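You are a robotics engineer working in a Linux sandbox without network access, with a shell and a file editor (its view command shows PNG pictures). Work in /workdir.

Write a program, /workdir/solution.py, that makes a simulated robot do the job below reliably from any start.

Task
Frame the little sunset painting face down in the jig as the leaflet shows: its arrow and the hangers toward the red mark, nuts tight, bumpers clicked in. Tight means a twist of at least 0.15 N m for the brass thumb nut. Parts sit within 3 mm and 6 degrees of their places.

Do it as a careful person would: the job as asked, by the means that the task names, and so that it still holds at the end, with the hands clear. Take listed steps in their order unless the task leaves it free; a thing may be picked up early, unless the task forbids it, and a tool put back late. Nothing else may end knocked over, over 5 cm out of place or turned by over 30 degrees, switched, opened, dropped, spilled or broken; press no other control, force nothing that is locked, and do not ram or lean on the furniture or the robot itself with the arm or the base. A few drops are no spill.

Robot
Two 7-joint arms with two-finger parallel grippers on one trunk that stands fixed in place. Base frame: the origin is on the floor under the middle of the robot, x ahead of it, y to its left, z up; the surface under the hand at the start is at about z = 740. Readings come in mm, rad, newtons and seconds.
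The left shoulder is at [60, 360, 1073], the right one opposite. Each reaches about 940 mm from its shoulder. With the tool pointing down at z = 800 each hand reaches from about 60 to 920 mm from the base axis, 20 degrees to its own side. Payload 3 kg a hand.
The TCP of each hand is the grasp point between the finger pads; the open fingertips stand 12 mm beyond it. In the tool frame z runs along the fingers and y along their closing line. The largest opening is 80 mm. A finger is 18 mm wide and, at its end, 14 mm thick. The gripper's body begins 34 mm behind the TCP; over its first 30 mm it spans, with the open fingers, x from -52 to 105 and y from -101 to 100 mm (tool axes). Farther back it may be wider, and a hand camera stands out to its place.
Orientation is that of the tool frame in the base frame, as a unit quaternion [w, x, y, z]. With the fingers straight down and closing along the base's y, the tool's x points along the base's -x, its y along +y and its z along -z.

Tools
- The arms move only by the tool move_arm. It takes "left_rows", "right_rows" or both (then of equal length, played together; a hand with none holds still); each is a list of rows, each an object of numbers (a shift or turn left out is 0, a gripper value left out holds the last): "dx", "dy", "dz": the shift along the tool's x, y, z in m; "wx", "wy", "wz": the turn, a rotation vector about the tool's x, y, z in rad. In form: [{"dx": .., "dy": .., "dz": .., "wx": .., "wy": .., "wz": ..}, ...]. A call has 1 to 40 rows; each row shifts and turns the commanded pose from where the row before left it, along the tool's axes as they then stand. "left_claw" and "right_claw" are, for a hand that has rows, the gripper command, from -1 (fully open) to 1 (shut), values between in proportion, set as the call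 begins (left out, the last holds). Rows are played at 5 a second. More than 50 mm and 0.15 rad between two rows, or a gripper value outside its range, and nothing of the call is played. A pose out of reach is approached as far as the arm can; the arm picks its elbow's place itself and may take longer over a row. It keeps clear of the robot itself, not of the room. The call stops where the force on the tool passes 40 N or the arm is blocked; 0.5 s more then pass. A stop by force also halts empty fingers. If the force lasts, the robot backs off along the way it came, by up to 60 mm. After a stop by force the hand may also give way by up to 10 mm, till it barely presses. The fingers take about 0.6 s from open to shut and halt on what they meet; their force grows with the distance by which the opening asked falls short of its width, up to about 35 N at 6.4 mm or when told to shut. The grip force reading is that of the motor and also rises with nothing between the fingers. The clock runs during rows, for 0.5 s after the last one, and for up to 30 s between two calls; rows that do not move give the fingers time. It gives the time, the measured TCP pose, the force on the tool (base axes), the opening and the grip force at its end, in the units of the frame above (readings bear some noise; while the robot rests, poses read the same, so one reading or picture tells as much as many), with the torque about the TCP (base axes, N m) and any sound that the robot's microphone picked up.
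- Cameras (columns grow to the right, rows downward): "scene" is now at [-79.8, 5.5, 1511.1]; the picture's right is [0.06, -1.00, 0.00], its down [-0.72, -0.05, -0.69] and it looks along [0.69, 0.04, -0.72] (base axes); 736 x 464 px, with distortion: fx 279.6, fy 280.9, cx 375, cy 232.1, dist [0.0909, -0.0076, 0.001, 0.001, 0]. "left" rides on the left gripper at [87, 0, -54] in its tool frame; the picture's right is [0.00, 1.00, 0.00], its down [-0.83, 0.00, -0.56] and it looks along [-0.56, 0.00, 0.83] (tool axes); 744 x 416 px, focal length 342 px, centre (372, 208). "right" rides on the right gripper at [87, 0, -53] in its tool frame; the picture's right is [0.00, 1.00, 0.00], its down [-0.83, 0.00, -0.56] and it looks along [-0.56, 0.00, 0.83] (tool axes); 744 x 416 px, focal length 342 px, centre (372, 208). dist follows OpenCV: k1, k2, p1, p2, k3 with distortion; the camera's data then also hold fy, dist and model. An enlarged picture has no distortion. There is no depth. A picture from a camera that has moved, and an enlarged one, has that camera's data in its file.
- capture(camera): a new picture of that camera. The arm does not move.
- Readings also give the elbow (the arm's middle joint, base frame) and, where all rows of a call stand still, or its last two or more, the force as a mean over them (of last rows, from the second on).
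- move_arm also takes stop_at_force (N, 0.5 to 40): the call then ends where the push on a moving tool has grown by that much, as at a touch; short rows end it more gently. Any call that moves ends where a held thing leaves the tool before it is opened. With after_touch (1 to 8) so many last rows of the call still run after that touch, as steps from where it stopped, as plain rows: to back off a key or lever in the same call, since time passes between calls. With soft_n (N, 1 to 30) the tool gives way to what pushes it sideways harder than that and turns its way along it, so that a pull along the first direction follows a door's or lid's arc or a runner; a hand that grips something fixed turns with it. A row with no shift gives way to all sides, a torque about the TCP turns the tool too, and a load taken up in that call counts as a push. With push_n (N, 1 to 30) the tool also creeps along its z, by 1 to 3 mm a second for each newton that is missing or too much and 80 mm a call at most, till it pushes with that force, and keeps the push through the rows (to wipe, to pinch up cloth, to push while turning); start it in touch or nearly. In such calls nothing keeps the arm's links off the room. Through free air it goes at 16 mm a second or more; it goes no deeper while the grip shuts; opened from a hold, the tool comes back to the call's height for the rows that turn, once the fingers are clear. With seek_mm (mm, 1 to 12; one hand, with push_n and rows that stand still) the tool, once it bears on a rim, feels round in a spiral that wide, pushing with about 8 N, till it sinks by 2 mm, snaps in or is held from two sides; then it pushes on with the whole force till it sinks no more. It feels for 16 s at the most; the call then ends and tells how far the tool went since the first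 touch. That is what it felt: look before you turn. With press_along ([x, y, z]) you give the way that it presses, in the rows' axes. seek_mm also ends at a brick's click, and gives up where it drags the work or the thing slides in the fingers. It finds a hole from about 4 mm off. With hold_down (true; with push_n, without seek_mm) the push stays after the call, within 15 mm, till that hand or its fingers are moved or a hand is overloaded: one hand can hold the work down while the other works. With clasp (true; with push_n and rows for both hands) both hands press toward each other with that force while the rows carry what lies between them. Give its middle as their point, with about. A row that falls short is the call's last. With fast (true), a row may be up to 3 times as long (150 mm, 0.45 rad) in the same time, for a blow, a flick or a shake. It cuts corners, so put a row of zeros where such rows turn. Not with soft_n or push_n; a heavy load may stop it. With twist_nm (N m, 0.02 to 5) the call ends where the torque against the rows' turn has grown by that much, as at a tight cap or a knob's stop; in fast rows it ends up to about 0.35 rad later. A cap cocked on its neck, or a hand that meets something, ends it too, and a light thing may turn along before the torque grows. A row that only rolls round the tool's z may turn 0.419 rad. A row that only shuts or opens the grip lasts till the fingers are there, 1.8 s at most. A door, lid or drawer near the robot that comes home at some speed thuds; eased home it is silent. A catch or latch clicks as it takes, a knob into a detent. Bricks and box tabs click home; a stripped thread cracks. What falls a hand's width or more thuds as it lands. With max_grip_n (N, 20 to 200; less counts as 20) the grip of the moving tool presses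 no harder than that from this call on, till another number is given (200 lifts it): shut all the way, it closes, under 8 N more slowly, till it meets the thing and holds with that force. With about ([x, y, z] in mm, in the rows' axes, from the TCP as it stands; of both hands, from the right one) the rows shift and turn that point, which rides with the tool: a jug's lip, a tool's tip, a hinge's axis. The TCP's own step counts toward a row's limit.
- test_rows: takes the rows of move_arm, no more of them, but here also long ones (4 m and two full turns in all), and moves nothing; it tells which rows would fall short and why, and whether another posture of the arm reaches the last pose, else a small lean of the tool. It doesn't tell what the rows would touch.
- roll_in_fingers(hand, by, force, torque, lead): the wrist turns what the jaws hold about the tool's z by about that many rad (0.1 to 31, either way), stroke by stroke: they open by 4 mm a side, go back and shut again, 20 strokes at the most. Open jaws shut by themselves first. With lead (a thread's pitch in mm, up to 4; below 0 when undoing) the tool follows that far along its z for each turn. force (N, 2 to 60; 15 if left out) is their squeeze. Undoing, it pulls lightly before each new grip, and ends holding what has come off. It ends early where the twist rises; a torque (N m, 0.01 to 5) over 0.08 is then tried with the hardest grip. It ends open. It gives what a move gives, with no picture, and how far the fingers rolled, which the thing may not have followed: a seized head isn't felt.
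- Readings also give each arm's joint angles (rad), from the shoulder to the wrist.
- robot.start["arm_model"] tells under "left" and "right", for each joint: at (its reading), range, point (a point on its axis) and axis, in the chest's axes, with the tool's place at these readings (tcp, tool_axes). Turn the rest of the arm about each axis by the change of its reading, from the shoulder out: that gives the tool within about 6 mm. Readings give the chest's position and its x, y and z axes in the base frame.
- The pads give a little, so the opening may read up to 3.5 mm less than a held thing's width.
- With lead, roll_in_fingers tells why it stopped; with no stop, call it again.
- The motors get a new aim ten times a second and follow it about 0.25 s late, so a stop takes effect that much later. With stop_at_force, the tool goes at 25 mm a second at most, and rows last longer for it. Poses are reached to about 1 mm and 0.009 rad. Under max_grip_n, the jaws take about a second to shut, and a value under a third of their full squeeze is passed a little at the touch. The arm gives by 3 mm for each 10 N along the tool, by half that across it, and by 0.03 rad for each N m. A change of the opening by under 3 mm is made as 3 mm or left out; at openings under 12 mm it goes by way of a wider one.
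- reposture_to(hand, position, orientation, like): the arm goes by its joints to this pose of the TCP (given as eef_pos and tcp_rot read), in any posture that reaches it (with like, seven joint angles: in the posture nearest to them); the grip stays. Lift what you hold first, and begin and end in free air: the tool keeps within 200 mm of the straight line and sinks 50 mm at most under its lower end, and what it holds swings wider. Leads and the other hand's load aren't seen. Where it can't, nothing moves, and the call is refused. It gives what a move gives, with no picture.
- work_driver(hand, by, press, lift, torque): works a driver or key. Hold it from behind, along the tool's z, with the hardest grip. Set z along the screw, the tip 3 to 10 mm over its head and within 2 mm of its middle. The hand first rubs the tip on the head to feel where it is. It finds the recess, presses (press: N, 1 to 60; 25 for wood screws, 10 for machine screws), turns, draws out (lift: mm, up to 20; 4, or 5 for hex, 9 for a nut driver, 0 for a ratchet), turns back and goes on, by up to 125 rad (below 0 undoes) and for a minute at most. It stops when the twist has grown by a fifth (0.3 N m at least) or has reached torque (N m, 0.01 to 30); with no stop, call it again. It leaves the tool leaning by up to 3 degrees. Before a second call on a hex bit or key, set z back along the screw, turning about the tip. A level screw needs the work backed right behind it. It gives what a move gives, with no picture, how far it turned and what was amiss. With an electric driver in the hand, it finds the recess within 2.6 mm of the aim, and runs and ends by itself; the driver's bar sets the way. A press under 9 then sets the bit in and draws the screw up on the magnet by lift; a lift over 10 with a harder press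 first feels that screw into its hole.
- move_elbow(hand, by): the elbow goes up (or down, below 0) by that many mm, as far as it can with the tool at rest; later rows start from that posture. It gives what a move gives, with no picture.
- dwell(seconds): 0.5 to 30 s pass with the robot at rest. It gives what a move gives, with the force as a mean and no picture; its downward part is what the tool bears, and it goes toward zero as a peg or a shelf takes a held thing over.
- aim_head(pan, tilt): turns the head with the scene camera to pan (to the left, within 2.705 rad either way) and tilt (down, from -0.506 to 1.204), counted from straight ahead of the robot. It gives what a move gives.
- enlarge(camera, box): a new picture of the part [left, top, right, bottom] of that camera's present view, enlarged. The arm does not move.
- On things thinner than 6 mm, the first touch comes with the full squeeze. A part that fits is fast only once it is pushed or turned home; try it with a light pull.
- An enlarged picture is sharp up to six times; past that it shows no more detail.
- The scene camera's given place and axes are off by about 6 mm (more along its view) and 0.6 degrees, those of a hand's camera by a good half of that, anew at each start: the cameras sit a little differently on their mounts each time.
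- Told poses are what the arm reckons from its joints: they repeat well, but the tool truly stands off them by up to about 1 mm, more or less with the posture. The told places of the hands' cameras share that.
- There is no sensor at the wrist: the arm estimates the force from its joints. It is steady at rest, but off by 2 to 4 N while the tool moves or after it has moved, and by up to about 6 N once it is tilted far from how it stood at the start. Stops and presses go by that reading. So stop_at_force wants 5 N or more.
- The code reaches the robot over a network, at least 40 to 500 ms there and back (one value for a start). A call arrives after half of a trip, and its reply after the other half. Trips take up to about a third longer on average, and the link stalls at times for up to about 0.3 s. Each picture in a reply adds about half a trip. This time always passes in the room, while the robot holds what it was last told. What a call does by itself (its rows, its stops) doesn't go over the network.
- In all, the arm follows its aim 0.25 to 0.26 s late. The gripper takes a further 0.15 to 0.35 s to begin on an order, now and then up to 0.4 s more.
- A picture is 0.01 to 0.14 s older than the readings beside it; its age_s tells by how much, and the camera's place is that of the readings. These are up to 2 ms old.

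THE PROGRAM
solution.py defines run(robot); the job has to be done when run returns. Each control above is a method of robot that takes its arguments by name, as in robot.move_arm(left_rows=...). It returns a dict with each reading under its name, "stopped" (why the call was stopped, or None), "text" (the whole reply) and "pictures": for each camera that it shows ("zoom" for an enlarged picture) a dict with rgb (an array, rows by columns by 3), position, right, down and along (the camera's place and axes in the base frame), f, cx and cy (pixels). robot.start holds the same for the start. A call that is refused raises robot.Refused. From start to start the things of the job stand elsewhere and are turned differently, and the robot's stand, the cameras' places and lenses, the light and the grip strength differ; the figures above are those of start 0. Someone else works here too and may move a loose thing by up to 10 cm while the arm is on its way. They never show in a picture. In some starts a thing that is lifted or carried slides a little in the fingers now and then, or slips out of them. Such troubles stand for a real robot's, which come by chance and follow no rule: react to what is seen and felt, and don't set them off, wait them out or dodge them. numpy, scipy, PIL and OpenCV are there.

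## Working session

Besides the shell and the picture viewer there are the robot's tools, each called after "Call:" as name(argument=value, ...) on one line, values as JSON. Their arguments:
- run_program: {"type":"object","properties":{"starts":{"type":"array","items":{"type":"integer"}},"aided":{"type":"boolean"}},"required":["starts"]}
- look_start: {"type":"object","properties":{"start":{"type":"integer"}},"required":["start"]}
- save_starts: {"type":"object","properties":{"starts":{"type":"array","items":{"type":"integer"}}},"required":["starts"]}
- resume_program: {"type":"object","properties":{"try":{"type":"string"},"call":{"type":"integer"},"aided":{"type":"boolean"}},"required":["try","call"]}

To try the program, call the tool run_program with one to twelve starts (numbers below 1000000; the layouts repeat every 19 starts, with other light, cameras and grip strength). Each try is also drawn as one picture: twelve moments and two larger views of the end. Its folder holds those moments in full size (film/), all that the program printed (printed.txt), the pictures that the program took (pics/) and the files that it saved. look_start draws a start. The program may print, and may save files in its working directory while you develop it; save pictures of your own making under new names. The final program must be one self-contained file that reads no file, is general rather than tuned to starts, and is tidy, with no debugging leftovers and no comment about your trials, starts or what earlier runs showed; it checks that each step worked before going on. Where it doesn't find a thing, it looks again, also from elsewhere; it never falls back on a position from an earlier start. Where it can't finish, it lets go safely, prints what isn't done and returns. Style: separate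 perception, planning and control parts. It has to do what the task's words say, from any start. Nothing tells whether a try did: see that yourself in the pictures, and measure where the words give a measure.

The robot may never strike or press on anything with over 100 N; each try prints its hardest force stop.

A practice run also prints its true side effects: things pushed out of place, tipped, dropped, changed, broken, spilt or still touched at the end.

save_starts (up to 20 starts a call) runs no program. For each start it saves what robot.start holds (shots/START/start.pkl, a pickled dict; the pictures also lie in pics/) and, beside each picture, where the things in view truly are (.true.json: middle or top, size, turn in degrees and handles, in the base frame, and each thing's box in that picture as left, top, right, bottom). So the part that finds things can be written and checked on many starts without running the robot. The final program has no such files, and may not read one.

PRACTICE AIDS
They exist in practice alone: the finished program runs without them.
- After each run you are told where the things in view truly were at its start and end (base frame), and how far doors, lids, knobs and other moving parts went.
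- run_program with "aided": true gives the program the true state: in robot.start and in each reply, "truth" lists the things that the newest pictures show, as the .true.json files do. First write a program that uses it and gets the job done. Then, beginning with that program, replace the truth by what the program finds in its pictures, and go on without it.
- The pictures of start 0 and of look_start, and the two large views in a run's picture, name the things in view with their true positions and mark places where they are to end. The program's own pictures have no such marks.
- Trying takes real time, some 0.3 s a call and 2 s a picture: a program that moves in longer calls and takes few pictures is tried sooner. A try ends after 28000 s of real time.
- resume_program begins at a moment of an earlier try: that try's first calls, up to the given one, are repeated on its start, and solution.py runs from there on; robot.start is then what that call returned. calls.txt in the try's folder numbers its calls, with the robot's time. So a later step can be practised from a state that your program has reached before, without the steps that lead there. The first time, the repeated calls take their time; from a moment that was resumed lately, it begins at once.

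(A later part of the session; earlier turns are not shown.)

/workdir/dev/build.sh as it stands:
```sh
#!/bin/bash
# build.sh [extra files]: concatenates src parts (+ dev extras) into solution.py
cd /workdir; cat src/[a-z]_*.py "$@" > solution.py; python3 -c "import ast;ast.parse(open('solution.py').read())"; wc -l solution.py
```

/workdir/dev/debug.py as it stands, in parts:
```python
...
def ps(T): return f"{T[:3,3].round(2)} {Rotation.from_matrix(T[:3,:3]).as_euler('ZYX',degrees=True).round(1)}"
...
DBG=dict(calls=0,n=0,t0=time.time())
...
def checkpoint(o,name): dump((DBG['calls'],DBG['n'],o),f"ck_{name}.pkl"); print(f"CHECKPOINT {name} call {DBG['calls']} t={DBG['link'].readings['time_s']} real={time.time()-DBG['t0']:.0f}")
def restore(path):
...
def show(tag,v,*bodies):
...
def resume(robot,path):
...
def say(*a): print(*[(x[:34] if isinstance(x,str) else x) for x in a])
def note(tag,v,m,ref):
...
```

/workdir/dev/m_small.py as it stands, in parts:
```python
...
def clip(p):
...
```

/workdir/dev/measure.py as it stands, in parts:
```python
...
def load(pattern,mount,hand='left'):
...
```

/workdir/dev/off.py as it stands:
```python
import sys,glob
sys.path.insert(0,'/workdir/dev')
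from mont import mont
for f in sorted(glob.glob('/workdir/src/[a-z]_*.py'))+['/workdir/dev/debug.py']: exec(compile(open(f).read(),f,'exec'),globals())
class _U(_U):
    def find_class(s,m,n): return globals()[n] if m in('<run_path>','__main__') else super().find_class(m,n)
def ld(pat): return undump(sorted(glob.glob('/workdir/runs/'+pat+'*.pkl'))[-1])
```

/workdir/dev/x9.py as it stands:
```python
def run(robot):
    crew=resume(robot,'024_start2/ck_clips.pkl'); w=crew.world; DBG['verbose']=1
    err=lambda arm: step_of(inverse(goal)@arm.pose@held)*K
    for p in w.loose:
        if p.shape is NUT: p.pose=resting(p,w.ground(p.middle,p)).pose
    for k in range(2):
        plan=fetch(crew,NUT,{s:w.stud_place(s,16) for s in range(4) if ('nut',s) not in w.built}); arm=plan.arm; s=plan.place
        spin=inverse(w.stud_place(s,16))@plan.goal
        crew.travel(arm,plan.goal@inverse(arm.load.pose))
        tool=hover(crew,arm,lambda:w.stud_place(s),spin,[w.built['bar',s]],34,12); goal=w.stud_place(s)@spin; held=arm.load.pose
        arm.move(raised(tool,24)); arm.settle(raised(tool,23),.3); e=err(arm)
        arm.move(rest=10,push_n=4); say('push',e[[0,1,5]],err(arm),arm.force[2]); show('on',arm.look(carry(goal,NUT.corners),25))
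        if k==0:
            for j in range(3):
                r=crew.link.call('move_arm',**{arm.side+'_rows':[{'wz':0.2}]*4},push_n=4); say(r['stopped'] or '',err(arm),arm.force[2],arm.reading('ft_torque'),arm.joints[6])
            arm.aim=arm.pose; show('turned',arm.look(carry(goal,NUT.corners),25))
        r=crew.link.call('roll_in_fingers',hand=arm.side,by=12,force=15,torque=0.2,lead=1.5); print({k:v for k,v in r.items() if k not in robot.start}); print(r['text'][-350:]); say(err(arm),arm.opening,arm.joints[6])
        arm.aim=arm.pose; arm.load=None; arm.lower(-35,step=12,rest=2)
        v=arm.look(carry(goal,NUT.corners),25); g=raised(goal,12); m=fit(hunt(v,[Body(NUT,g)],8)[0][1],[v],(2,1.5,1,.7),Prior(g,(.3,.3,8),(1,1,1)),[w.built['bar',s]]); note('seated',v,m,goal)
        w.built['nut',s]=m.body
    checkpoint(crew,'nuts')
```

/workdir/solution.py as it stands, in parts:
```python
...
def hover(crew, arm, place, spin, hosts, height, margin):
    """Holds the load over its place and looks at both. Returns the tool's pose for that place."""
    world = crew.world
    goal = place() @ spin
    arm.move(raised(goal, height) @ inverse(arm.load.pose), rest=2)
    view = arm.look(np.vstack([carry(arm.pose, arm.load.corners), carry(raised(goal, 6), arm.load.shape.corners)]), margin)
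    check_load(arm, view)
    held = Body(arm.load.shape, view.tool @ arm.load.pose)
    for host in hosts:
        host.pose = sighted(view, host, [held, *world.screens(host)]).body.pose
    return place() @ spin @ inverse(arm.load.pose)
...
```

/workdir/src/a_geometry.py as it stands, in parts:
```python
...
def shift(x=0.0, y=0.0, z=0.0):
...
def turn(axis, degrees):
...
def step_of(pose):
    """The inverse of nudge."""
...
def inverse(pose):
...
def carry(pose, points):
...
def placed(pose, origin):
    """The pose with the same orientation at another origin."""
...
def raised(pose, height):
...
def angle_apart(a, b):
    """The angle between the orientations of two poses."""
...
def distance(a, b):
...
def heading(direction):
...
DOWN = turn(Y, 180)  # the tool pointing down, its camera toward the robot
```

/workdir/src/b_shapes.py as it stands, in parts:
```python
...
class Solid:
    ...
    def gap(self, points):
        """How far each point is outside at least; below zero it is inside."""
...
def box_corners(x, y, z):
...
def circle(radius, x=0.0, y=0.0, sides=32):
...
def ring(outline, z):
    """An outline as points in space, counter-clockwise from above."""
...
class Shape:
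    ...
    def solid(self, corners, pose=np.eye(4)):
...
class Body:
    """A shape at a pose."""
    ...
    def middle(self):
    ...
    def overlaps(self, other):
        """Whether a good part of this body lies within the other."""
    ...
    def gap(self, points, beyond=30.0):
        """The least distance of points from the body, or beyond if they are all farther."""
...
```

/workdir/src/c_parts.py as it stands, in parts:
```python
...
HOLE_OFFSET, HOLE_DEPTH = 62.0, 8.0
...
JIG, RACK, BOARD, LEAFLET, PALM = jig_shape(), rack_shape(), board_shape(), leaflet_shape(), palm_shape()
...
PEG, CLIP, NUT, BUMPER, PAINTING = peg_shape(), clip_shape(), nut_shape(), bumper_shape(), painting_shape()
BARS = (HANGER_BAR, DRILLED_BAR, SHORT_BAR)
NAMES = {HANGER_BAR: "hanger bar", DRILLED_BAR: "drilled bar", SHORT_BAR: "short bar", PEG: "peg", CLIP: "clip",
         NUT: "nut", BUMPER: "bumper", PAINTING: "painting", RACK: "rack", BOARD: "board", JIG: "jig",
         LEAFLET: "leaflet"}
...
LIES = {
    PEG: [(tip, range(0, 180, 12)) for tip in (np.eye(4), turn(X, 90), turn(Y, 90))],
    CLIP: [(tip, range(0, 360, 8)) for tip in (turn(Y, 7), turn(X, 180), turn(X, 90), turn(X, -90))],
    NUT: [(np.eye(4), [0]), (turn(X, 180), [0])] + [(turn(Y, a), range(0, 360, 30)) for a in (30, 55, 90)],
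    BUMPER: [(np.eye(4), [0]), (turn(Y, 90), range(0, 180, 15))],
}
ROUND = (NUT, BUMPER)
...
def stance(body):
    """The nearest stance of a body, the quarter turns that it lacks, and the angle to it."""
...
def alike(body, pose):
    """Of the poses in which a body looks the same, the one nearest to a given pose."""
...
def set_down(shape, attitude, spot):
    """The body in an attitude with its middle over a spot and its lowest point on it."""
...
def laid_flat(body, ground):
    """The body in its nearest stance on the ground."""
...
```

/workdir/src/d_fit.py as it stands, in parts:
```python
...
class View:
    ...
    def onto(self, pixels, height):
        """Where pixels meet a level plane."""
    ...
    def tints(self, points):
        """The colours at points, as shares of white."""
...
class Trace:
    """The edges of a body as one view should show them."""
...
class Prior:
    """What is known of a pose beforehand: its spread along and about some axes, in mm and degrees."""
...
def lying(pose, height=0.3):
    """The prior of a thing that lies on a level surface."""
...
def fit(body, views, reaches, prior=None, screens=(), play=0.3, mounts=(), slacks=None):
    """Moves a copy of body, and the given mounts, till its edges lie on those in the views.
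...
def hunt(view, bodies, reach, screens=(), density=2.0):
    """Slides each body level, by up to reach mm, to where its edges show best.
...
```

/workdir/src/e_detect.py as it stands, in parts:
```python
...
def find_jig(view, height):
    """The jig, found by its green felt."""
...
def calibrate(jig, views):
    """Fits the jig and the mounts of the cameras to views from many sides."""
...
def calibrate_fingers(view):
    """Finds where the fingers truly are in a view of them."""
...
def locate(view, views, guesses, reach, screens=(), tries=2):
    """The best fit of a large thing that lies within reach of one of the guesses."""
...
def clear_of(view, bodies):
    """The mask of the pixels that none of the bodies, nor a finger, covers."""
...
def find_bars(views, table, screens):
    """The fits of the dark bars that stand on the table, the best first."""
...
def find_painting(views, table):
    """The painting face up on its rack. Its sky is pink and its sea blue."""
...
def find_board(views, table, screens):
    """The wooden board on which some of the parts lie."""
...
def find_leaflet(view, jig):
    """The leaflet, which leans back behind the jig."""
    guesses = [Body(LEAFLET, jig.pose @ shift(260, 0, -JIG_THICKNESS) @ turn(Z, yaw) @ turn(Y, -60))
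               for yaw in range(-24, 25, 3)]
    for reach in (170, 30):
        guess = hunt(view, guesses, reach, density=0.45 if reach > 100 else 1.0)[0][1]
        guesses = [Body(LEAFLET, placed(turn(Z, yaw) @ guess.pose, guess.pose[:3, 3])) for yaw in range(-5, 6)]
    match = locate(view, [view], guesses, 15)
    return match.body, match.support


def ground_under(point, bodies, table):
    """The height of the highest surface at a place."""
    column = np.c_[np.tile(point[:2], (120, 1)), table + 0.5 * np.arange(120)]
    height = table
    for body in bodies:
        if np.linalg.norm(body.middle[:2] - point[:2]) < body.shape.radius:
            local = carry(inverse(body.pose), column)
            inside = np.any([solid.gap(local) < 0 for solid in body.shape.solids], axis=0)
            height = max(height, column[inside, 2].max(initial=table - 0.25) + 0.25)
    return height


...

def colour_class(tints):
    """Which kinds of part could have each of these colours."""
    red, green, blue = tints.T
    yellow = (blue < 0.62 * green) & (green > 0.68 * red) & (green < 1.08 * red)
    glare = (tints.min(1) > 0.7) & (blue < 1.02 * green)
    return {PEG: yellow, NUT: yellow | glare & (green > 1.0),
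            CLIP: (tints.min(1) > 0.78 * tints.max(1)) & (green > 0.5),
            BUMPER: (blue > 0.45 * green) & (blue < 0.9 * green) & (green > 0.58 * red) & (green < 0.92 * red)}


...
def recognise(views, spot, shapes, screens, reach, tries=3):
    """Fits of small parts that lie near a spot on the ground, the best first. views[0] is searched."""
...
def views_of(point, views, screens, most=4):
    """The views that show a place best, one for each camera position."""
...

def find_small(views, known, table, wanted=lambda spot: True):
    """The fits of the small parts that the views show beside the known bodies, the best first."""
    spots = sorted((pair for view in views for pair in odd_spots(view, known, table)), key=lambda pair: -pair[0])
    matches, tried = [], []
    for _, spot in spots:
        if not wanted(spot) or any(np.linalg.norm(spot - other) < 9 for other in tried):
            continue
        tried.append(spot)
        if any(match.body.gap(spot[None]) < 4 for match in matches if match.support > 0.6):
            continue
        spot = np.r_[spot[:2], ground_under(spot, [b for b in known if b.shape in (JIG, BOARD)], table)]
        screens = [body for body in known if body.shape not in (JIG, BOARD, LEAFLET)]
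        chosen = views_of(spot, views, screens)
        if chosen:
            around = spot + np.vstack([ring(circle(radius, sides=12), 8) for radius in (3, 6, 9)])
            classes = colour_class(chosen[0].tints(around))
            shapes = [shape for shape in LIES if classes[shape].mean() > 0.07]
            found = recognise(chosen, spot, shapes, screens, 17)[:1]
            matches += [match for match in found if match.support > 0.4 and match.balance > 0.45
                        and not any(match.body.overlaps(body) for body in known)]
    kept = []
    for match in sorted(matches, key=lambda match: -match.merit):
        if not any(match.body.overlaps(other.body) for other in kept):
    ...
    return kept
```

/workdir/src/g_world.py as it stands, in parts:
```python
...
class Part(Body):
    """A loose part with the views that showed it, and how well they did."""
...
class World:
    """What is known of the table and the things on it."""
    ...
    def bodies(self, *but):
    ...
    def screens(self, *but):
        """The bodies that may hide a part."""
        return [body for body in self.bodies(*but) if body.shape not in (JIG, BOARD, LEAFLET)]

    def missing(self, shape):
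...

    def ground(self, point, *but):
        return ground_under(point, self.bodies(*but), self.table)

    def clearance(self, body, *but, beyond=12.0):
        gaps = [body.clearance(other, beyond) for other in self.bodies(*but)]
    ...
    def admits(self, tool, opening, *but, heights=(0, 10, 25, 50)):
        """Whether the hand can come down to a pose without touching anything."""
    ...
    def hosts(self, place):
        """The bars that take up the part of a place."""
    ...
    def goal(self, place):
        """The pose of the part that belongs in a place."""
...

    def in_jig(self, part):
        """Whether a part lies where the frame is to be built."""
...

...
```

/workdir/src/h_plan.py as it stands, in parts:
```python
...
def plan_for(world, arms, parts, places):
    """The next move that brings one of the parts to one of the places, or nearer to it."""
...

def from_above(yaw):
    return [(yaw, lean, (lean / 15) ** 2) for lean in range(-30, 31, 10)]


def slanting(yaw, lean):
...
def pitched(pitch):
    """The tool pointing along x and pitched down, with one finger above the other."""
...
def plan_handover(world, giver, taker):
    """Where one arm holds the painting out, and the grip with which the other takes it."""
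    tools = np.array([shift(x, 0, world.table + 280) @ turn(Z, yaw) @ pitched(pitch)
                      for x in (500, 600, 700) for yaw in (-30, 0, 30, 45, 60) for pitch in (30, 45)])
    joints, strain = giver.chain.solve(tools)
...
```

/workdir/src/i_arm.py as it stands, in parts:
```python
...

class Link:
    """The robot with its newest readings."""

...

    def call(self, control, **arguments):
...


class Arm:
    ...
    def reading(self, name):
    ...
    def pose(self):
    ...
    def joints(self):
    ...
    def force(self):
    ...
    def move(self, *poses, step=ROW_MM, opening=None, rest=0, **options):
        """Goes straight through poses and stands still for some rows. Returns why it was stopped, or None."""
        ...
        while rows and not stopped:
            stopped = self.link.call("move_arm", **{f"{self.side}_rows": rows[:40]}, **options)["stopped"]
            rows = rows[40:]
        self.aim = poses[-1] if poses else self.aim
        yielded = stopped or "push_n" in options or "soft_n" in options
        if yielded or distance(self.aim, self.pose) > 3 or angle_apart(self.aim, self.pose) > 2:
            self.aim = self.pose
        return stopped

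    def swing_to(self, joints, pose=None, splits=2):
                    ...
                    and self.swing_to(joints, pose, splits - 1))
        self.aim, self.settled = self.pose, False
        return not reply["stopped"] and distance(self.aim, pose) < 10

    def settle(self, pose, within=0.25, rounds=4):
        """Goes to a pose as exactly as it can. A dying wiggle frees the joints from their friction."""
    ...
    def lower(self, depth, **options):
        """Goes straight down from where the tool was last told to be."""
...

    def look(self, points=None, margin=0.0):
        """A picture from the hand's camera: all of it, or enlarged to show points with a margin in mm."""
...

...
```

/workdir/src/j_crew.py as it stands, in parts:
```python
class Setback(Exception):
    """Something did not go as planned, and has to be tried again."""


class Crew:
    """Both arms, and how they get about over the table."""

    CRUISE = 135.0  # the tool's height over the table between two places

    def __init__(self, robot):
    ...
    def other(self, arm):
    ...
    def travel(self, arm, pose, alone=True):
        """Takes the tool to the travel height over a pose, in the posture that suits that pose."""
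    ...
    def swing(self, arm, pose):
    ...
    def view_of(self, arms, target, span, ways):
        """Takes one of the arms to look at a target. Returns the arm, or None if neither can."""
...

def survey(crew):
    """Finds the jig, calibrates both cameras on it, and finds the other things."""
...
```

```bash
cd /workdir; python3 - <<'E'
s=open('src/h_plan.py').read()
s=s.replace('''turn(Z, yaw) @ pitched(pitch)
                      for x in''','''turn(Z, yaw) @ pitched(pitch) @ turn(Z, 180)
                      for x in''')
open('src/h_plan.py','w').write(s)

s=open('src/e_detect.py').read()
a=s.index('def ground_under'); b=s.index('def colour_class')
s=s[:a]+'''def within(points, bodies):
    """Which of the points lie inside one of the bodies."""
    inside = np.zeros(len(points), bool)
    for body in bodies:
        if np.linalg.norm(points - body.middle, axis=1).min() < body.shape.radius:
            local = carry(inverse(body.pose), points)
            inside |= np.any([solid.gap(local) < 0 for solid in body.shape.solids], axis=0)
    return inside


def ground_under(point, bodies, table):
    """The height of the nearest surface under a point."""
    heights = np.arange(table, max(point[2], table) + 0.5, 0.1)
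    return heights[within(np.c_[np.tile(point[:2], (len(heights), 1)), heights], bodies)].max(initial=table)


def screening(bodies):
    """Those of the bodies that stand high enough to hide a part."""
    return [body for body in bodies if body.shape not in (JIG, BOARD, LEAFLET)]


def odd_spots(view, known, table):
    """The places on the ground where a view shows edges of several directions that no known body accounts for."""
    scale = view.scale(view.onto(view.size / 2, table))
    dx, dy = (cv2.Sobel(view.image, cv2.CV_32F, *order, scale=0.25) for order in ((1, 0), (0, 1)))
    xx, xy, yy = (np.sum(a * b, axis=2) for a, b in ((dx, dx), (dx, dy), (dy, dy)))
    firm = np.clip((np.sqrt(xx + yy) / (view.image.mean(2) + 25) - 0.04) / 0.08, 0, 1)
    patterned = [body for body in known if body.shape in (*LIES, LEAFLET) or body.pose[2, 2] < 0]
    free = clear_of(view, patterned).astype(np.uint8)
    for body in known:
        trace = Trace(view, body)
        half = trace.along * (0.6 * body.shape.spacing * trace.scale)[:, None]
        cv2.polylines(free, np.round(np.stack([trace.pixels - half, trace.pixels + half], 1)).astype(np.int32), False, 0)
    weight = firm * cv2.erode(free, np.ones((2 * round(0.8 * scale + 1) + 1,) * 2, np.uint8)) / (xx + yy + 1e-6)
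    xx, xy, yy = (cv2.GaussianBlur(weight * term, (0, 0), 6 * scale) for term in (xx, xy, yy))
    oddness = scale * ((xx + yy) / 2 - np.hypot((xx - yy) / 2, xy))
    spots = []
    for y, x in np.argwhere((oddness == ndimage.maximum_filter(oddness, round(12 * scale))) & (oddness > 0.11)):
        ray = view.onto(np.tile((x, y), (45, 1)), table + np.arange(52.0, 7, -1)[:, None])
        point = ray[np.argmax(np.r_[within(ray[:-1] - 7 * Z, known), True])]
        spots.append((oddness[y, x], np.r_[point[:2], ground_under(point, known, table)]))
    return spots


'''+s[b:]
a=s.index('def find_small')
s=s[:a]+'''def find_small(views, known, table, wanted):
    """The fits of the small parts that the views show beside the known bodies, the best first."""
    spots = sorted((pair for view in views for pair in odd_spots(view, known, table)), key=lambda pair: -pair[0])
    matches, tried, screens = [], [], screening(known)
    for _, spot in spots:
        if not wanted(spot) or any(np.linalg.norm(spot - other) < 9 for other in tried):
            continue
        tried.append(spot)
        chosen = views_of(spot, views, screens)
        if chosen and not any(match.body.gap(spot[None] + 6 * Z) < 4 for match in matches if match.support > 0.6):
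            classes = colour_class(chosen[0].tints(spot + np.vstack([ring(circle(r, sides=12), 8) for r in (3, 6, 9)])))
            found = recognise(chosen, spot, [shape for shape in LIES if classes[shape].mean() > 0.07], screens, 17)
            matches += [match for match in found[:1] if match.support > 0.4 and match.balance > 0.45
                        and not any(match.body.overlaps(body) for body in known)]
    kept = []
    for match in sorted(matches, key=lambda match: -match.merit):
        if not any(match.body.overlaps(other.body) for other in kept):
            kept.append(match)
    return kept


def refit(views, body, known, table, thorough):
    """The fit of a loose thing that should lie about where body does. views[0] is the newest.
    A thorough search also tries the other ways in which it could lie."""
    view, screens = views[0], screening(known)
    if body.shape in LIES:
        guess = hunt(view, [body], 4, screens)[0][1]
        matches = [fit(guess, views, (2, 1.5, 1, 0.7), Prior(body.pose, (5, 5, 1), (4, 4, 15)), screens, play=0.6)]
        if thorough:
            spot = np.r_[body.middle[:2], ground_under(body.middle, known, table)]
            matches += recognise(views, spot, [body.shape], screens, 15)
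        match = max(matches, key=lambda match: match.merit)
    else:
        match = locate(view, [view], [body], 12 if thorough else 6, screens)
    flat = laid_flat(match.body, ground_under(match.body.middle, known, table))
    if stance(match.body)[2] < 12 and abs(flat.middle[2] - match.body.middle[2]) < 3:
        settled = fit(flat, [view], (1.5, 1, 0.7, 0.5), lying(flat.pose, 0.02), screens)
        match = settled if settled.support > match.supports[0] - 0.12 else match
    match.support = match.supports[0]
    match.body.pose = alike(match.body, body.pose)
    return match


def sighted(view, body, screens, along=(1.5, 1.5, 0.02), about=(0.02, 0.02, 0.3)):
    """A known body as it shows from the present posture of an arm."""
    return fit(body, [view], (2.5, 2, 1.5, 1, 0.7, 0.5), Prior(body.pose, along, about), screens, play=0.01)
'''
open('src/e_detect.py','w').write(s)

s=open('src/g_world.py').read()
s=s.replace('''        """The bodies that may hide a part."""
        return [body for body in self.bodies(*but) if body.shape not in (JIG, BOARD, LEAFLET)]
''','''        return screening(self.bodies(*but))
''')
s=s.replace('''    def ground(self, point, *but):
        return ground_under(point, self.bodies(*but), self.table)

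''','')
open('src/g_world.py','w').write(s)

s=open('src/i_arm.py').read()
s=s.replace('''class Link:''','''class Setback(Exception):
    """Something did not go as planned. Things may lie otherwise than thought round the point."""

    def __init__(self, message, point=None):
        super().__init__(message)
        self.point = point


class Link:''')
s=s.replace('''        yielded = stopped or "push_n" in options or "soft_n" in options
        if yielded or distance(self.aim, self.pose) > 3 or angle_apart(self.aim, self.pose) > 2:
            self.aim = self.pose
        return stopped
''','''        if stopped or "push_n" in options or distance(self.aim, self.pose) > 6 or angle_apart(self.aim, self.pose) > 3:
            self.aim = self.pose
        self.check_hold(stopped)
        return stopped

    def check_hold(self, stopped):
        """Notices when the load has left the fingers."""
        if self.load and stopped:
            self.link.call("dwell", seconds=1.0)
        if self.load and self.opening < 2.5:
            lost, self.load = Body(self.load.shape, self.pose @ self.load.pose), None
            raise Setback(f"the {NAMES[lost.shape]} slipped out of the fingers", lost.middle)

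    def let_go(self, spare=8.0):
        """Opens the fingers a little. Returns the body that they held."""
        body, self.load = Body(self.load.shape, self.pose @ self.load.pose), None
        self.move(rest=1, opening=self.opening + 1 + spare)
        return body
''')
s=s.replace('''        self.aim, self.settled = self.pose, False
''','''        self.aim, self.settled = self.pose, False
        self.check_hold(reply["stopped"])
''')
s=s.replace('''    def look(self, points''','''    def feel_down(self, level):
        """Goes down to a height in short stages. Returns whether it got there without meeting anything."""
        while self.pose[2, 3] > level + 0.7:
            stopped = self.lower(min(2.5, self.pose[2, 3] - level), step=1.5, rest=1)
            if stopped or self.pose[2, 3] - self.aim[2, 3] > 2.2:
                return False
        return True

    def press(self, force, rest=3, **options):
        """Creeps straight down till the tool pushes with a force."""
        return self.move(rest=rest, push_n=force, press_along=(-self.pose[2, :3]).tolist(), **options)

    def look(self, points''')
open('src/i_arm.py','w').write(s)

s=open('src/j_crew.py').read()
s=s.replace('''class Setback(Exception):
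    """Something did not go as planned, and has to be tried again."""


''','')
a=s.index('def from_above'); b=s.index('def survey')
survey=s[b:]
open('src/j_crew.py','w').write(s[:a].rstrip()+'\n')
E
cat > src/k_look.py <<'E'


# =============================================================================
# Control: looking about.
# =============================================================================

def spot_jig(crew):
    """Looks for the jig from one place after another. Returns the view that shows it."""
    height = 750.0
    for arm, x, y, span, yaw in ((crew.left, 600, 100, 470, 0), (crew.right, 550, -100, 470, 0),
                                 (crew.left, 650, 250, 420, 180), (crew.right, 650, -250, 420, 180),
                                 (crew.left, 500, 400, 420, 0), (crew.right, 500, -400, 420, 0)):
        if crew.view_of([arm], (x, y, height), span, [(yaw, lean, abs(lean - 15) / 10) for lean in range(-25, 36, 10)]):
            view = arm.look()
            jig = find_jig(view, height)
            if jig:
                crew.world = World(jig)
                return view
    raise Setback("the jig is nowhere to be seen")


def survey(crew):
    """Finds the jig, calibrates both cameras on it, and finds the other things."""
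    tops, slants, fingers = [], [spot_jig(crew)], []
    world, jig = crew.world, crew.world.jig
    crew.view_of([crew.left], carry(jig.pose, (310, 0, 50)), 420, slanting(0, 45))
    behind = crew.left.look()
    for arm, rows, sides in ((crew.left, (60, 400), ((-90, 35), (-25, 45))),
                             (crew.right, (-180, -420), ((90, 40), (25, 45)))):
        for x, y, yaw in ((-80, rows[0], 0), (-80, rows[1], 0), (100, rows[1], 180), (100, rows[0], 180)):
            if crew.view_of([arm], carry(jig.pose, (x, y, -7)), 330, from_above(yaw)):
                tops.append(arm.look())
        fingers.append(arm.look(carry(arm.pose, box_corners((-9, 9), (-56, 56), (-8, 11)))))
        for yaw, lean in sides:
            if crew.view_of([arm], jig.pose[:3, 3], 290, slanting(yaw, lean)):
                slants.append(arm.look())
    jig.pose = calibrate(jig, tops + slants).body.pose
    for view in fingers:
        calibrate_fingers(view)
    world.fixtures.append(find_leaflet(behind, jig))
    take_stock(world, tops + slants, world.about_jig)
    world.top = np.vstack([body.corners for body in world.bodies() if body.shape is not LEAFLET])


def take_stock(world, views, wanted):
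    """Brings what is known of the loose things up to date at the places that are wanted."""
    for part in [part for part in world.loose if wanted(part.middle)]:
        screens = world.screens(part)
        showing = views_of(part.middle + 0.3 * Z * np.ptp(part.corners[:, 2]), views, screens)
        prior = Prior(part.pose, (2, 2, 1), (2, 2, 4))
        if not part.certain or showing and fit(part, showing, (2, 1.5, 1), prior, screens).support < 0.45:
            world.loose.remove(part)
    painting = world.missing(PAINTING) and find_painting(views, world.table)
    if painting:
        rack = set_down(RACK, turn(Z, heading(painting.pose[:3, 0])), (*painting.pose[:2, 3], world.table))
        world.fixtures = [body for body in world.fixtures if body.shape is not RACK] + [rack]
        world.loose.append(Part(PAINTING, painting.pose))
    if not any(body.shape is BOARD for body in world.fixtures):
        world.fixtures += filter(None, [find_board(views, world.table, [world.jig, *world.screens()])])
    if any(world.missing(shape) for shape in BARS):
        for match in find_bars(views, world.table, [body for body in world.bodies() if body.shape is not LEAFLET]):
            if world.missing(match.body.shape) > 0:
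                world.loose.append(Part(match.body.shape, match.body.pose, max(match.support, 0.6)))
    if any(world.missing(shape) > 0 for shape in LIES):
        for match in find_small(views, world.bodies(), world.table, wanted):
            world.loose.append(Part(match.body.shape, match.body.pose, match.support,
                                    views_of(match.body.middle - 6 * Z, views, world.screens(), 3)))


def rescan(crew, point, yaws=(0, 180), span=330):
    """Looks over the surroundings of a point again."""
    views = []
    for yaw in yaws:
        arm = crew.view_of(crew.arms, np.r_[point[:2], crew.world.table], span, from_above(yaw))
        if arm:
            arm.move(rest=1, opening=80)
            views.append(arm.look())
    take_stock(crew.world, views, lambda spot: np.linalg.norm((spot - point)[:2]) < span / 2)


def examine(world, arm, part, thorough=False):
    """Looks closely at a loose part and brings its pose up to date."""
    view = arm.look(part.corners, 20 if thorough else 14)
    earlier = part.views if stance(part)[2] > 3 else []
    match = refit([view, *earlier], part, world.bodies(part), world.table, thorough)
    note("examine", view, match, part.pose)
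    if match.support < 0.5:
        world.loose.remove(part)
        raise Setback(f"the {NAMES[part.shape]} is not where it was", part.middle)
    part.pose, part.support, part.views = match.body.pose, max(match.support, 0.6), [view, *earlier[:2]]


def check_load(arm, view):
    """Finds how the held part truly sits in the fingers."""
    guess = Body(arm.load.shape, view.tool @ arm.load.pose)
    tilt = 0.1 if guess.shape in ROUND else 1.0
    prior = Prior(guess.pose, (1.5, 0.1, 0.02), (0.1, tilt, 0.5), view.tool[:3, :3])
    match = fit(guess, [view], (2, 1.5, 1, 0.7, 0.5, 0.4), prior, play=0.01)
    note("load", view, match, guess.pose)
    arm.load = Body(guess.shape, inverse(view.tool) @ alike(match.body, guess.pose))
E
cat > src/l_skills.py <<'E'


# =============================================================================
# Control: taking parts, putting them down and building them in.
# =============================================================================

def take(crew, plan):
    """Picks a part up and lifts it clear. Returns False if it lies otherwise than planned for."""
    world, arm, part, grip = crew.world, plan.arm, plan.part, plan.grip
    planned = part.pose
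    crew.travel(arm, part.pose @ grip.tool)
    arm.move(rest=1, opening=plan.opening)
    examine(world, arm, part, thorough=True)
    if (distance(part.pose, planned) > 6 or angle_apart(part.pose, planned) > 12
            or not world.admits(raised(part.pose @ grip.tool, 0.5), plan.opening, part)):
        return False
    arm.move(raised(part.pose @ grip.tool, 40), rest=2)
    examine(world, arm, part)
    tool = part.pose @ grip.tool
    drop = tool[2, 3] - arm.pose[2, 3]
    aim = raised(arm.aim, drop) @ inverse(raised(arm.pose, drop)) @ tool
    if arm.move(raised(aim, 25), aim, step=10, stop_at_force=12) and distance(arm.pose, tool) > 2.5:
        raise Setback(f"something is in the way of the {NAMES[part.shape]}", part.middle)
    offset = (inverse(arm.pose) @ tool)[:3, 3] * (1, 0, 1)
    arm.move(rest=1, opening=0)
    say("closed", arm.opening, grip.width, offset)
    if abs(arm.opening + 1.2 - grip.width) > 3:
        arm.move(rest=1, opening=plan.opening)
        raise Setback(f"the fingers missed the {NAMES[part.shape]}", part.middle)
    world.loose.remove(part)
    arm.load = Body(part.shape, shift(*offset) @ inverse(grip.tool))
    arm.lower(-40, step=20, rest=1)
    check_load(arm, arm.look(carry(arm.pose, arm.load.corners), 6))
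    return True


def put_down(crew, plan):
    """Sets the load down at a free spot, and looks how it has come to lie."""
    world, arm, part = crew.world, plan.arm, plan.part
    tool = plan.goal @ plan.grip.tool
    crew.travel(arm, tool)
    arm.move(raised(tool, 25))
    arm.move(tool, step=5, stop_at_force=12, rest=1)
    body = arm.let_go(10)
    part.pose, part.views = laid_flat(body, ground_under(body.middle, world.bodies(), world.table)).pose, []
    world.loose.append(part)
    arm.move(raised(arm.aim, 40), raised(placed(swing(tool[:3, 2], -Z) @ tool, tool[:3, 3]), 100), rest=2)
    examine(world, arm, part, thorough=True)


def hover(crew, plan, height):
    """Holds the load over its place and looks at both. Returns the tool's pose for that place."""
    world, arm = crew.world, plan.arm
    spin = inverse(world.goal(plan.place)) @ plan.goal
    arm.move(raised(plan.goal, height) @ inverse(arm.load.pose), rest=2)
    corners = arm.load.shape.corners
    view = arm.look(np.vstack([carry(arm.pose @ arm.load.pose, corners), carry(raised(plan.goal, 6), corners)]), 14)
    check_load(arm, view)
    held = Body(arm.load.shape, view.tool @ arm.load.pose)
    for host in world.hosts(plan.place):
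        match = sighted(view, host, [held, *world.screens(host)])
        note("sighted", view, match, host.pose)
        host.pose = match.body.pose
    plan.goal = world.goal(plan.place) @ spin
    return plan.goal @ inverse(arm.load.pose)


# For each kind of part, heights over its place: where it meets the rim, where it is surely in, where it is let go.
ENTRIES = {PEG: (13.0, 9.0, 7.0), PAINTING: (16.4, 12.0, -0.5), CLIP: (20.0, 14.5, 1.0),
           NUT: (14.3, 9.5, 6.5), BUMPER: (HOLE_DEPTH, 4.5, 3.0)}


def enter(crew, plan):
    """Brings the load into its pocket or hole, or onto its stud."""
    arm, shape = plan.arm, plan.part.shape
    rim, inside, release = ENTRIES[shape]
    crew.travel(arm, plan.goal @ inverse(arm.load.pose))
    for attempt in range(5):
        tool = hover(crew, plan, rim + 15)
        arm.move(raised(tool, rim + 4))
        arm.settle(raised(tool, rim + 3))
        e0 = step_of(inverse(plan.goal) @ arm.pose @ arm.load.pose) * K
        entered = arm.feel_down(tool[2, 3] + inside)
        touched = arm.pose[2, 3] - tool[2, 3]
        say("enter", entered, e0[[0, 1, 5]], touched, arm.force[2])
        if not entered and attempt >= (2 if shape is PEG else 0):
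            arm.press(6, seek_mm=3)
            entered = arm.pose[2, 3] - tool[2, 3] < inside + 1.5
            say("seek", entered, step_of(inverse(plan.goal) @ arm.pose @ arm.load.pose) * K)
        if entered:
            arm.feel_down(tool[2, 3] + release)
            return
        arm.load.pose = inverse(arm.pose) @ raised(arm.pose @ arm.load.pose, np.clip(rim - touched, -3, 3))
    raise Setback(f"the {NAMES[shape]} does not go into its place")
E
python3 - <<'E'
s=open('/workdir/src/e_detect.py').read()
s=s.replace('''    match = locate(view, [view], guesses, 15)
    return match.body, match.support
''','''    return locate(view, [view], guesses, 15).body
''')
open('/workdir/src/e_detect.py','w').write(s)
s=open('/workdir/src/g_world.py').read()
s=s.replace('''    def in_jig(self''','''    def about_jig(self, point):
        """Whether a point is within the work place that has the jig in its middle."""
        return np.all(np.abs(carry(inverse(self.jig.pose), point)[:2] - (10, 30)) < (250, 580))

    def in_jig(self''')
open('/workdir/src/g_world.py','w').write(s)
E
cat > dev/x10.py <<'E'
def run(robot):
    crew=resume(robot,'024_start2/ck_clips.pkl'); w=crew.world; DBG['verbose']=0
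    w.fast=set(); w.top=np.vstack([b.corners for b in w.bodies() if b.shape is not LEAFLET])
    def go(shape,places):
        while True:
            t=time.time(); plan=plan_for(w,crew.arms,[p for p in w.loose if p.shape is shape and p.certain],places)
            say(NAMES[shape],plan.arm.side,plan.place,plan.part.middle,ps(plan.goal),round(time.time()-t,1))
            try:
                if not take(crew,plan): say('replan'); continue
                if plan.place: enter(crew,plan); return plan
                put_down(crew,plan); say('lies',stance(plan.part)[1:])
            except Setback as e:
                say(str(e)); rescan(crew,e.point)
    plan=go(BUMPER,[('bumper',0),('bumper',1)]); arm=plan.arm
    h=lambda: round(arm.pose[2,3]-z0,2)
    z0=(plan.goal@inverse(arm.load.pose))[2,3]
    for f in (8,16,24):
        arm.press(f,rest=8); say('press',f,h(),arm.force[2],{k:v for k,v in crew.link.readings.items() if 'sound' in k or 'hear' in k},crew.link.readings['text'][-60:])
    arm.lower(2); arm.let_go(); arm.lower(-35,rest=2); show('bumper',arm.look(carry(plan.goal,BUMPER.corners),14),Body(BUMPER,plan.goal)); w.built[plan.place]=Body(BUMPER,plan.goal)
    checkpoint(crew,'bumper')
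    plan=go(NUT,[('nut',1)]); arm=plan.arm; arm.let_go(); goal=w.goal(plan.place); w.built[plan.place]=Body(NUT,raised(goal,5))
    arm.lower(-35,rest=2)
    def height():
        v=arm.look(carry(raised(goal,3),NUT.corners),20); m=sighted(v,w.built[plan.place],[],(.05,.05,3),(.02,)*3); note('nut',v,m,goal); w.built[plan.place]=m.body
        c=sighted(v,w.built['clip',1],[m.body],(1,1,.02),(.02,.02,5)); return round(m.body.pose[2,3]-goal[2,3],2), round(step_of(inverse(w.goal(('clip',1)))@c.body.pose)[5]*57.3,1)
    say(height())
    tool=placed(swing(arm.pose[:3,2],-Z)@arm.pose,goal[:3,3]+(0,0,5+15.5)); arm.move(raised(tool,20),tool,step=10,opening=32)
    def roll(by,**o):
        n=math.ceil(abs(by)/.4); r=crew.link.call('move_arm',**{arm.side+'_rows':[{'wz':by/n}]*n},**o); arm.aim=arm.pose; return r['stopped']
    for k in range(12):
        roll(-3.2-arm.joints[6]); arm.move(rest=1,opening=0); q=arm.joints[6]
        st=roll(4.8,twist_nm=0.3); tq=arm.reading('ft_torque')[2]; arm.move(rest=1,opening=32); arm.move(rest=1)
        say(k,round(arm.joints[6]-q,2),height(),tq,step_of(inverse(tool)@placed(tool,arm.pose[:3,3]))[:3],crew.link.readings['time_s'],(st or '')[-70:-35])
        arm.move(placed(arm.aim,goal[:3,3]+(0,0,max(0,w.built[plan.place].pose[2,3]-goal[2,3])+15.5)))
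        if st: print(st); break
    checkpoint(crew,'nut')
E
dev/build.sh dev/debug.py dev/x10.py
cat > /tmp/t.py <<'E'
exec(open('/workdir/dev/off.py').read())
crew=restore('/workdir/runs/024_start2/ck_clips.pkl'); w=crew.world
w.fast=set(); w.top=np.vstack([b.corners for b in w.bodies() if b.shape is not LEAFLET])
for shape,places in ((BUMPER,[('bumper',0),('bumper',1)]),(NUT,[('nut',1)])):
    t=time.time(); plan=plan_for(w,crew.arms,[p for p in w.loose if p.shape is shape and p.certain],places)
    say(NAMES[shape],plan.arm.side,plan.place,plan.part.middle,ps(plan.goal),round(time.time()-t,1)); print(ps(plan.part.pose@plan.grip.tool),ps(plan.goal@plan.grip.tool))
E
python3 /tmp/t.py
```

```text
2145 solution.py
bumper right None [ 520.28 -365.05  746.98] [ 582.19 -277.87  758.93] [-176.7  0.5
[ 520.16 -367.21  756.4 ] [  86.9  -46.  -180. ] [ 590.95 -277.87  763.  ] [ -0.  32. 180.]
nut right ('nut', 1) [ 782.45 -325.36  744.89] [675.27 207.03 779.42] [60.2 -0.   0.1
[ 777.78 -325.51  755.88] [179.5  22.9 179.1] [672.84 202.79 795.82] [-119.8   24.   180. ]
```

Call:
resume_program(try="024_start2", call=372)

```text
start 2: the program ran to its end; ended at 803 s after 83 calls; force stops 0; side effects: none; picture: runs/026_start2/film.png
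truly, at the start (base frame, mm): hanger frame bar middle [630.0, 457.0, 760.0], turned 2.0 degrees; drilled frame bar middle [703.0, 296.0, 760.0], turned -8.0 degrees; short frame bar middle [732.0, 371.0, 760.0], turned -1.0 degrees; short frame bar middle [732.0, 552.0, 760.0], turned -23.0 degrees; yellow bow-tie peg middle [836.0, 27.0, 746.0], turned 113.0 degrees; white canvas clip middle [830.0, -59.0, 743.0], turned -72.0 degrees; yellow bow-tie peg middle [535.0, -190.0, 754.0], turned 39.0 degrees; white canvas clip middle [499.0, 80.0, 743.0], turned -108.0 degrees; yellow bow-tie peg middle [673.0, -387.0, 746.0], turned 33.0 degrees; white canvas clip middle [512.0, 19.0, 743.0], turned 159.0 degrees; yellow bow-tie peg middle [615.0, -109.0, 754.0], turned 93.0 degrees; white canvas clip middle [571.0, -183.0, 751.0], turned 171.0 degrees; little sunset painting middle [791.0, -208.0, 780.0], turned -91.0 degrees; brass thumb nut middle [509.0, 158.0, 745.0], turned -74.0 degrees; brass thumb nut middle [833.0, 72.0, 745.0], turned 10.0 degrees; brass thumb nut middle [663.0, -308.0, 753.0], turned -166.0 degrees
truly, at the end (base frame, mm): hanger frame bar middle [749.0, 105.0, 772.0], turned 90.0 degrees; drilled frame bar middle [600.0, 104.0, 772.0], turned -90.0 degrees; short frame bar middle [674.0, 205.0, 772.0], turned 180.0 degrees; short frame bar middle [674.0, 4.0, 772.0], turned 0.0 degrees; yellow bow-tie peg middle [600.0, 205.0, 766.0], turned 48.0 degrees; white canvas clip middle [675.0, 6.0, 773.0], turned 0.0 degrees; yellow bow-tie peg middle [750.0, 5.0, 766.0], turned 46.0 degrees; white canvas clip middle [748.0, 106.0, 773.0], turned 90.0 degrees; yellow bow-tie peg middle [600.0, 4.0, 766.0], turned 137.0 degrees; white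 canvas clip middle [601.0, 104.0, 773.0], turned -90.0 degrees; yellow bow-tie peg middle [749.0, 205.0, 766.0], turned 135.0 degrees; white canvas clip middle [675.0, 203.0, 773.0], turned 179.0 degrees; little sunset painting middle [674.0, 106.0, 765.0], turned 90.0 degrees; brass thumb nut middle [509.0, 158.0, 745.0], turned -74.0 degrees; brass thumb nut middle [833.0, 72.0, 745.0], turned 10.0 degrees; brass thumb nut middle [674.0, 208.0, 789.0], turned 173.0 degrees
bumper right None [ 520.28 -365.05  746.98] [ 582.19 -277.87  758.93] [-176.7  0.5
closed 12.9 14.079962072694011 [-0.66  0.   -0.37]
lies (0, 0.0013430915097599665)
bumper right ('bumper', 0) [ 583.85 -277.37  757.36] [597.24  41.86 774.16] [90. -0. -0 0.2
closed 12.9 14 [1.15 0.   0.84]
enter True [0.03 0.04 0.09] 4.7039888521160265 1.7
press 8 1.4 9.1 {} 0, 0.0], [-0.0002, 0.0, 1.0]]
head
press 16 0.0 14.6 {'heard': 'snap'} .0003, 0.0, 1.0]]
head pan, tilt: 
press 24 -0.4 25.2 {'heard': 'snap'} 01], [-0.0006, -0.0001, 1.0]]
head
CHECKPOINT bumper call 419 t=745.0 real=112
nut right ('nut', 1) [ 782.45 -325.36  744.89] [675.27 207.03 779.42] [60.2 -0.   0.1
closed 19.9 21.8 [ 0.22 -0.    0.27]
enter True [ 0.02  0.08 -0.01] 9.74003418460154 0.8
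(np.float64(4.82), np.float64(-1.2))
0 4.7 (np.float64(4.04), np.float64(0.3)) 0.19 [  2.3    2.26 -26.76] 801.9 e grew by the amount asked; the co
stopped in row 12 (right hand): the torque grew by the amount asked; the commanded pose is now the measured one
CHECKPOINT nut call 455 t=803.4 real=167
```

```bash
cd /workdir/runs/026_start2; tail -14 calls.txt; ls *.jpg | tr '\n' ' '; python3 ../../dev/mont.py /tmp/m.jpg 3 0.6 d094*.jpg d095*.jpg d096*.jpg d10[2-9]_bumper.jpg $(ls d*_nut_nut.jpg)
```

```text
442 782.8 s move_arm
443 784.6 s move_arm
444 785.7 s move_arm
445 787.3 s move_arm
446 789.3 s move_arm
447 789.5 s enlarge
448 791.2 s move_arm
449 793.9 s move_arm
450 795.2 s move_arm
451 799.6 s move_arm
452 801.0 s move_arm
453 801.9 s move_arm
454 802.1 s enlarge
455 803.4 s move_arm
d093_examine_bumper.jpg d094_examine_bumper.jpg d095_load_bumper.jpg d096_examine_bumper.jpg d097_examine_bumper.jpg d098_examine_bumper.jpg d099_load_bumper.jpg d100_load_bumper.jpg d101_sighted_drilled_bar.jpg d102_bumper.jpg d103_examine_nut.jpg d104_examine_nut.jpg d105_load_nut.jpg d106_load_nut.jpg d107_sighted_short_bar.jpg d108_nut_nut.jpg d109_nut_nut.jpg 
```

View /tmp/m.jpg

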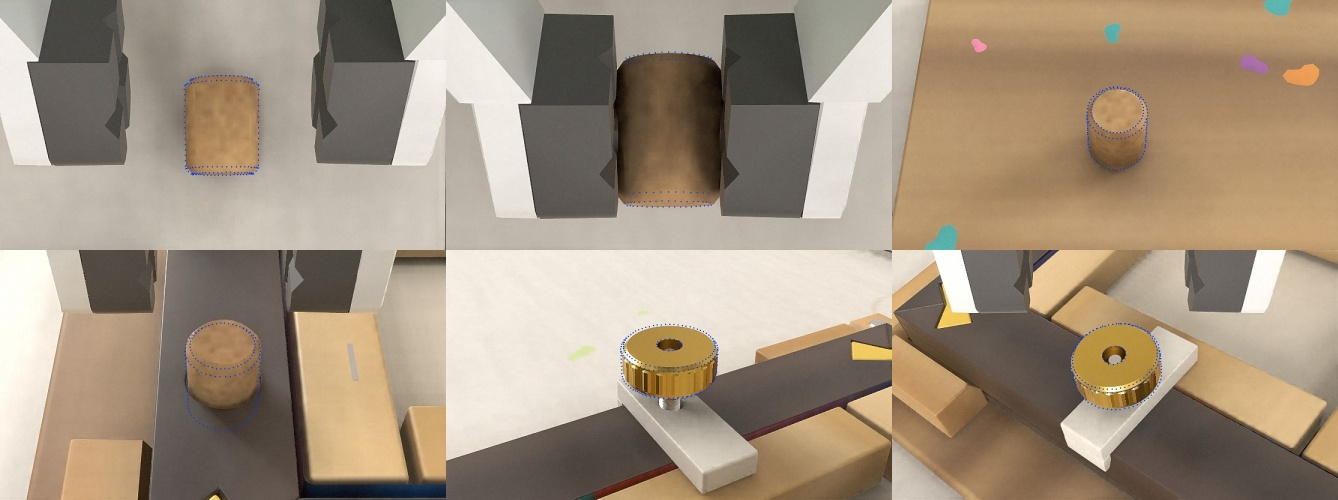

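```bash
cd /workdir; cat > dev/x11.py <<'E'
def run(robot):
    crew=resume(robot,'026_start2/ck_nut.pkl'); w=crew.world; DBG['verbose']=0
    place=('nut',1); arm=crew.left; goal=w.goal(place)
    def height():
        v=arm.look(carry(raised(goal,3),NUT.corners),20); m=sighted(v,w.built[place],[],(.05,.05,3),(.02,)*3); note('nut',v,m,goal); w.built[place]=m.body
        c=sighted(v,w.built['clip',1],[m.body],(1,1,.02),(.02,.02,5)); return np.array([m.body.pose[2,3]-goal[2,3], step_of(inverse(w.goal(('clip',1)))@c.body.pose)[5]*57.3])
    tool=placed(DOWN,goal[:3,3]+(0,0,20.5)); crew.travel(arm,tool); arm.move(raised(tool,30),opening=32,rest=2)
    w.hosts(place)[0].pose=sighted(arm.look(),w.hosts(place)[0],w.screens(w.hosts(place)[0])).body.pose; goal=w.goal(place)
    tool=placed(DOWN,goal[:3,3]+(0,0,20.5)); arm.move(tool,step=10,rest=2); say(height())
    def roll(by,**o):
        n=math.ceil(abs(by)/.4); r=crew.link.call('move_arm',**{arm.side+'_rows':[{'wz':by/n}]*n},**o)
        arm.aim=arm.pose if r['stopped'] else arm.aim@turn(Z,math.degrees(by)); return r['stopped']
    stops=0
    for k in range(12):
        roll(-3.2-arm.joints[6]); arm.move(placed(placed(turn(Z,heading(arm.aim[:3,1])-90)@DOWN,0),goal[:3,3]+(0,0,max(0,w.built[place].pose[2,3]-goal[2,3])+15.5)))
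        arm.move(rest=1,opening=0); q=arm.joints[6]; t0=arm.reading('ft_torque')[2]; o=arm.opening
        st=roll(4.8,twist_nm=0.3); tq=arm.reading('ft_torque')[2]; f=arm.force; arm.move(rest=1,opening=32)
        say(k,round(arm.joints[6]-q,2),o,height(),t0,tq,f,(arm.pose-goal)[:3,3],crew.link.readings['time_s'],bool(st),crew.link.readings.pop('heard',''))
        stops+=bool(st)
        if stops==2: break
    r=crew.link.call('roll_in_fingers',hand=arm.side,by=3,force=25,torque=0.35,lead=0.8); print({k:v for k,v in r.items() if k not in robot.start},r['stopped']); arm.aim=arm.pose; say(height())
    checkpoint(crew,'nut')
E
dev/build.sh dev/debug.py dev/x11.py
```

```text
2131 solution.py
```

Call:
resume_program(try="026_start2", call=455)

```text
start 2: the program ran to its end; ended at 911 s after 81 calls; force stops 0; side effects: none; picture: runs/027_start2/film.png
truly, at the start (base frame, mm): hanger frame bar middle [630.0, 457.0, 760.0], turned 2.0 degrees; drilled frame bar middle [703.0, 296.0, 760.0], turned -8.0 degrees; short frame bar middle [732.0, 371.0, 760.0], turned -1.0 degrees; short frame bar middle [732.0, 552.0, 760.0], turned -23.0 degrees; yellow bow-tie peg middle [836.0, 27.0, 746.0], turned 113.0 degrees; white canvas clip middle [830.0, -59.0, 743.0], turned -72.0 degrees; yellow bow-tie peg middle [535.0, -190.0, 754.0], turned 39.0 degrees; white canvas clip middle [499.0, 80.0, 743.0], turned -108.0 degrees; yellow bow-tie peg middle [673.0, -387.0, 746.0], turned 33.0 degrees; white canvas clip middle [512.0, 19.0, 743.0], turned 159.0 degrees; yellow bow-tie peg middle [615.0, -109.0, 754.0], turned 93.0 degrees; white canvas clip middle [571.0, -183.0, 751.0], turned 171.0 degrees; little sunset painting middle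 [791.0, -208.0, 780.0], turned -91.0 degrees; brass thumb nut middle [509.0, 158.0, 745.0], turned -74.0 degrees; brass thumb nut middle [833.0, 72.0, 745.0], turned 10.0 degrees; brass thumb nut middle [663.0, -308.0, 753.0], turned -166.0 degrees
truly, at the end (base frame, mm): hanger frame bar middle [749.0, 104.0, 772.0], turned 90.0 degrees; drilled frame bar middle [600.0, 104.0, 772.0], turned -90.0 degrees; short frame bar middle [674.0, 205.0, 772.0], turned 180.0 degrees; short frame bar middle [674.0, 4.0, 772.0], turned 0.0 degrees; yellow bow-tie peg middle [599.0, 205.0, 766.0], turned 49.0 degrees; white canvas clip middle [674.0, 5.0, 773.0], turned 0.0 degrees; yellow bow-tie peg middle [750.0, 4.0, 766.0], turned 46.0 degrees; white canvas clip middle [748.0, 104.0, 773.0], turned 91.0 degrees; yellow bow-tie peg middle [600.0, 4.0, 766.0], turned 136.0 degrees; white canvas clip middle [601.0, 103.0, 773.0], turned -92.0 degrees; yellow bow-tie peg middle [750.0, 205.0, 766.0], turned 135.0 degrees; white canvas clip middle [675.0, 204.0, 773.0], turned 179.0 degrees; little sunset painting middle [674.0, 104.0, 765.0], turned 90.0 degrees; brass thumb nut middle [509.0, 158.0, 745.0], turned -74.0 degrees; brass thumb nut middle [833.0, 72.0, 745.0], turned 10.0 degrees; brass thumb nut middle [663.0, -308.0, 753.0], turned -166.0 degrees
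[5.13 0.25]
0 -4.77 19.3 [ 4.5  -1.46] -0.01 0.01 [-0.5 -1.5  1. ] [ 0.08  1.15 20.47] 822.4 False snap
1 -1.44 20.6 [ 4.15 -0.48] 0.08 -0.03 [ 0.8 -0.7 -0.3] [ 0.78 -0.36 20.19] 831.5 False 
2 0.0 19.3 [ 4.09 -0.71] -0.08 -0.09 [ 1.8 -0.4  1.6] [-0.47 -0.81 19.89] 836.7 False 
3 0.0 19.3 [ 3.87 -0.7 ] -0.02 -0.03 [ 2.4 -0.5  1. ] [-0.02  0.32 19.74] 842.1 False 
4 0.0 19.3 [ 4.17 -0.68] -0.02 -0.03 [1.1 0.1 1.4] [ 0.06  0.51 18.93] 847.6 False 
5 0.0 19.3 [ 4.38 -0.62] -0.08 -0.08 [1.  0.7 0.7] [ 0.06  0.12 19.9 ] 852.8 False 
6 0.0 19.3 [ 4.2  -0.64] -0.06 -0.07 [ 1.2 -0.3  0.5] [ 0.22 -0.19 19.98] 858.0 False 
7 0.0 19.3 [ 4.07 -0.73] -0.07 -0.08 [-0.2 -0.7  0.8] [ 0.26  0.99 19.96] 863.4 False 
8 0.0 19.3 [ 3.97 -0.66] -0.05 -0.04 [2.3 0.7 1.8] [ 0.3   0.03 19.72] 868.8 False 
9 0.0 19.3 [ 4.21 -0.6 ] 0.02 0.02 [ 0.1 -1.5  1.2] [ 0.26  0.17 20.  ] 874.2 False 
10 0.0 19.3 [ 3.91 -0.59] -0.02 -0.01 [1.7 2.  1.7] [ 0.06  0.19 19.67] 879.8 False 
11 0.0 19.3 [ 4.01 -0.67] -0.01 -0.01 [1.4 0.8 1.7] [ 0.12  0.41 18.85] 885.2 False 
{'left_mean force': [-0.01, 0.3, 0.58], 'right_mean force': [0.66, -0.64, 1.16], 'fingers rolled': 3.002, 'strokes': 3} None
[ 4.22 -1.46]
CHECKPOINT nut call 536 t=910.8 real=395
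```

```bash
cd /workdir; python3 - <<'E'
s=open('dev/x11.py').read()
s=s.replace("roll(-3.2-arm.joints[6]);","roll(arm.joints[6]-1.7);").replace("roll(4.8,","roll(5.0,")
open('dev/x11.py','w').write(s)
E
dev/build.sh dev/debug.py dev/x11.py
```

```text
2131 solution.py
```

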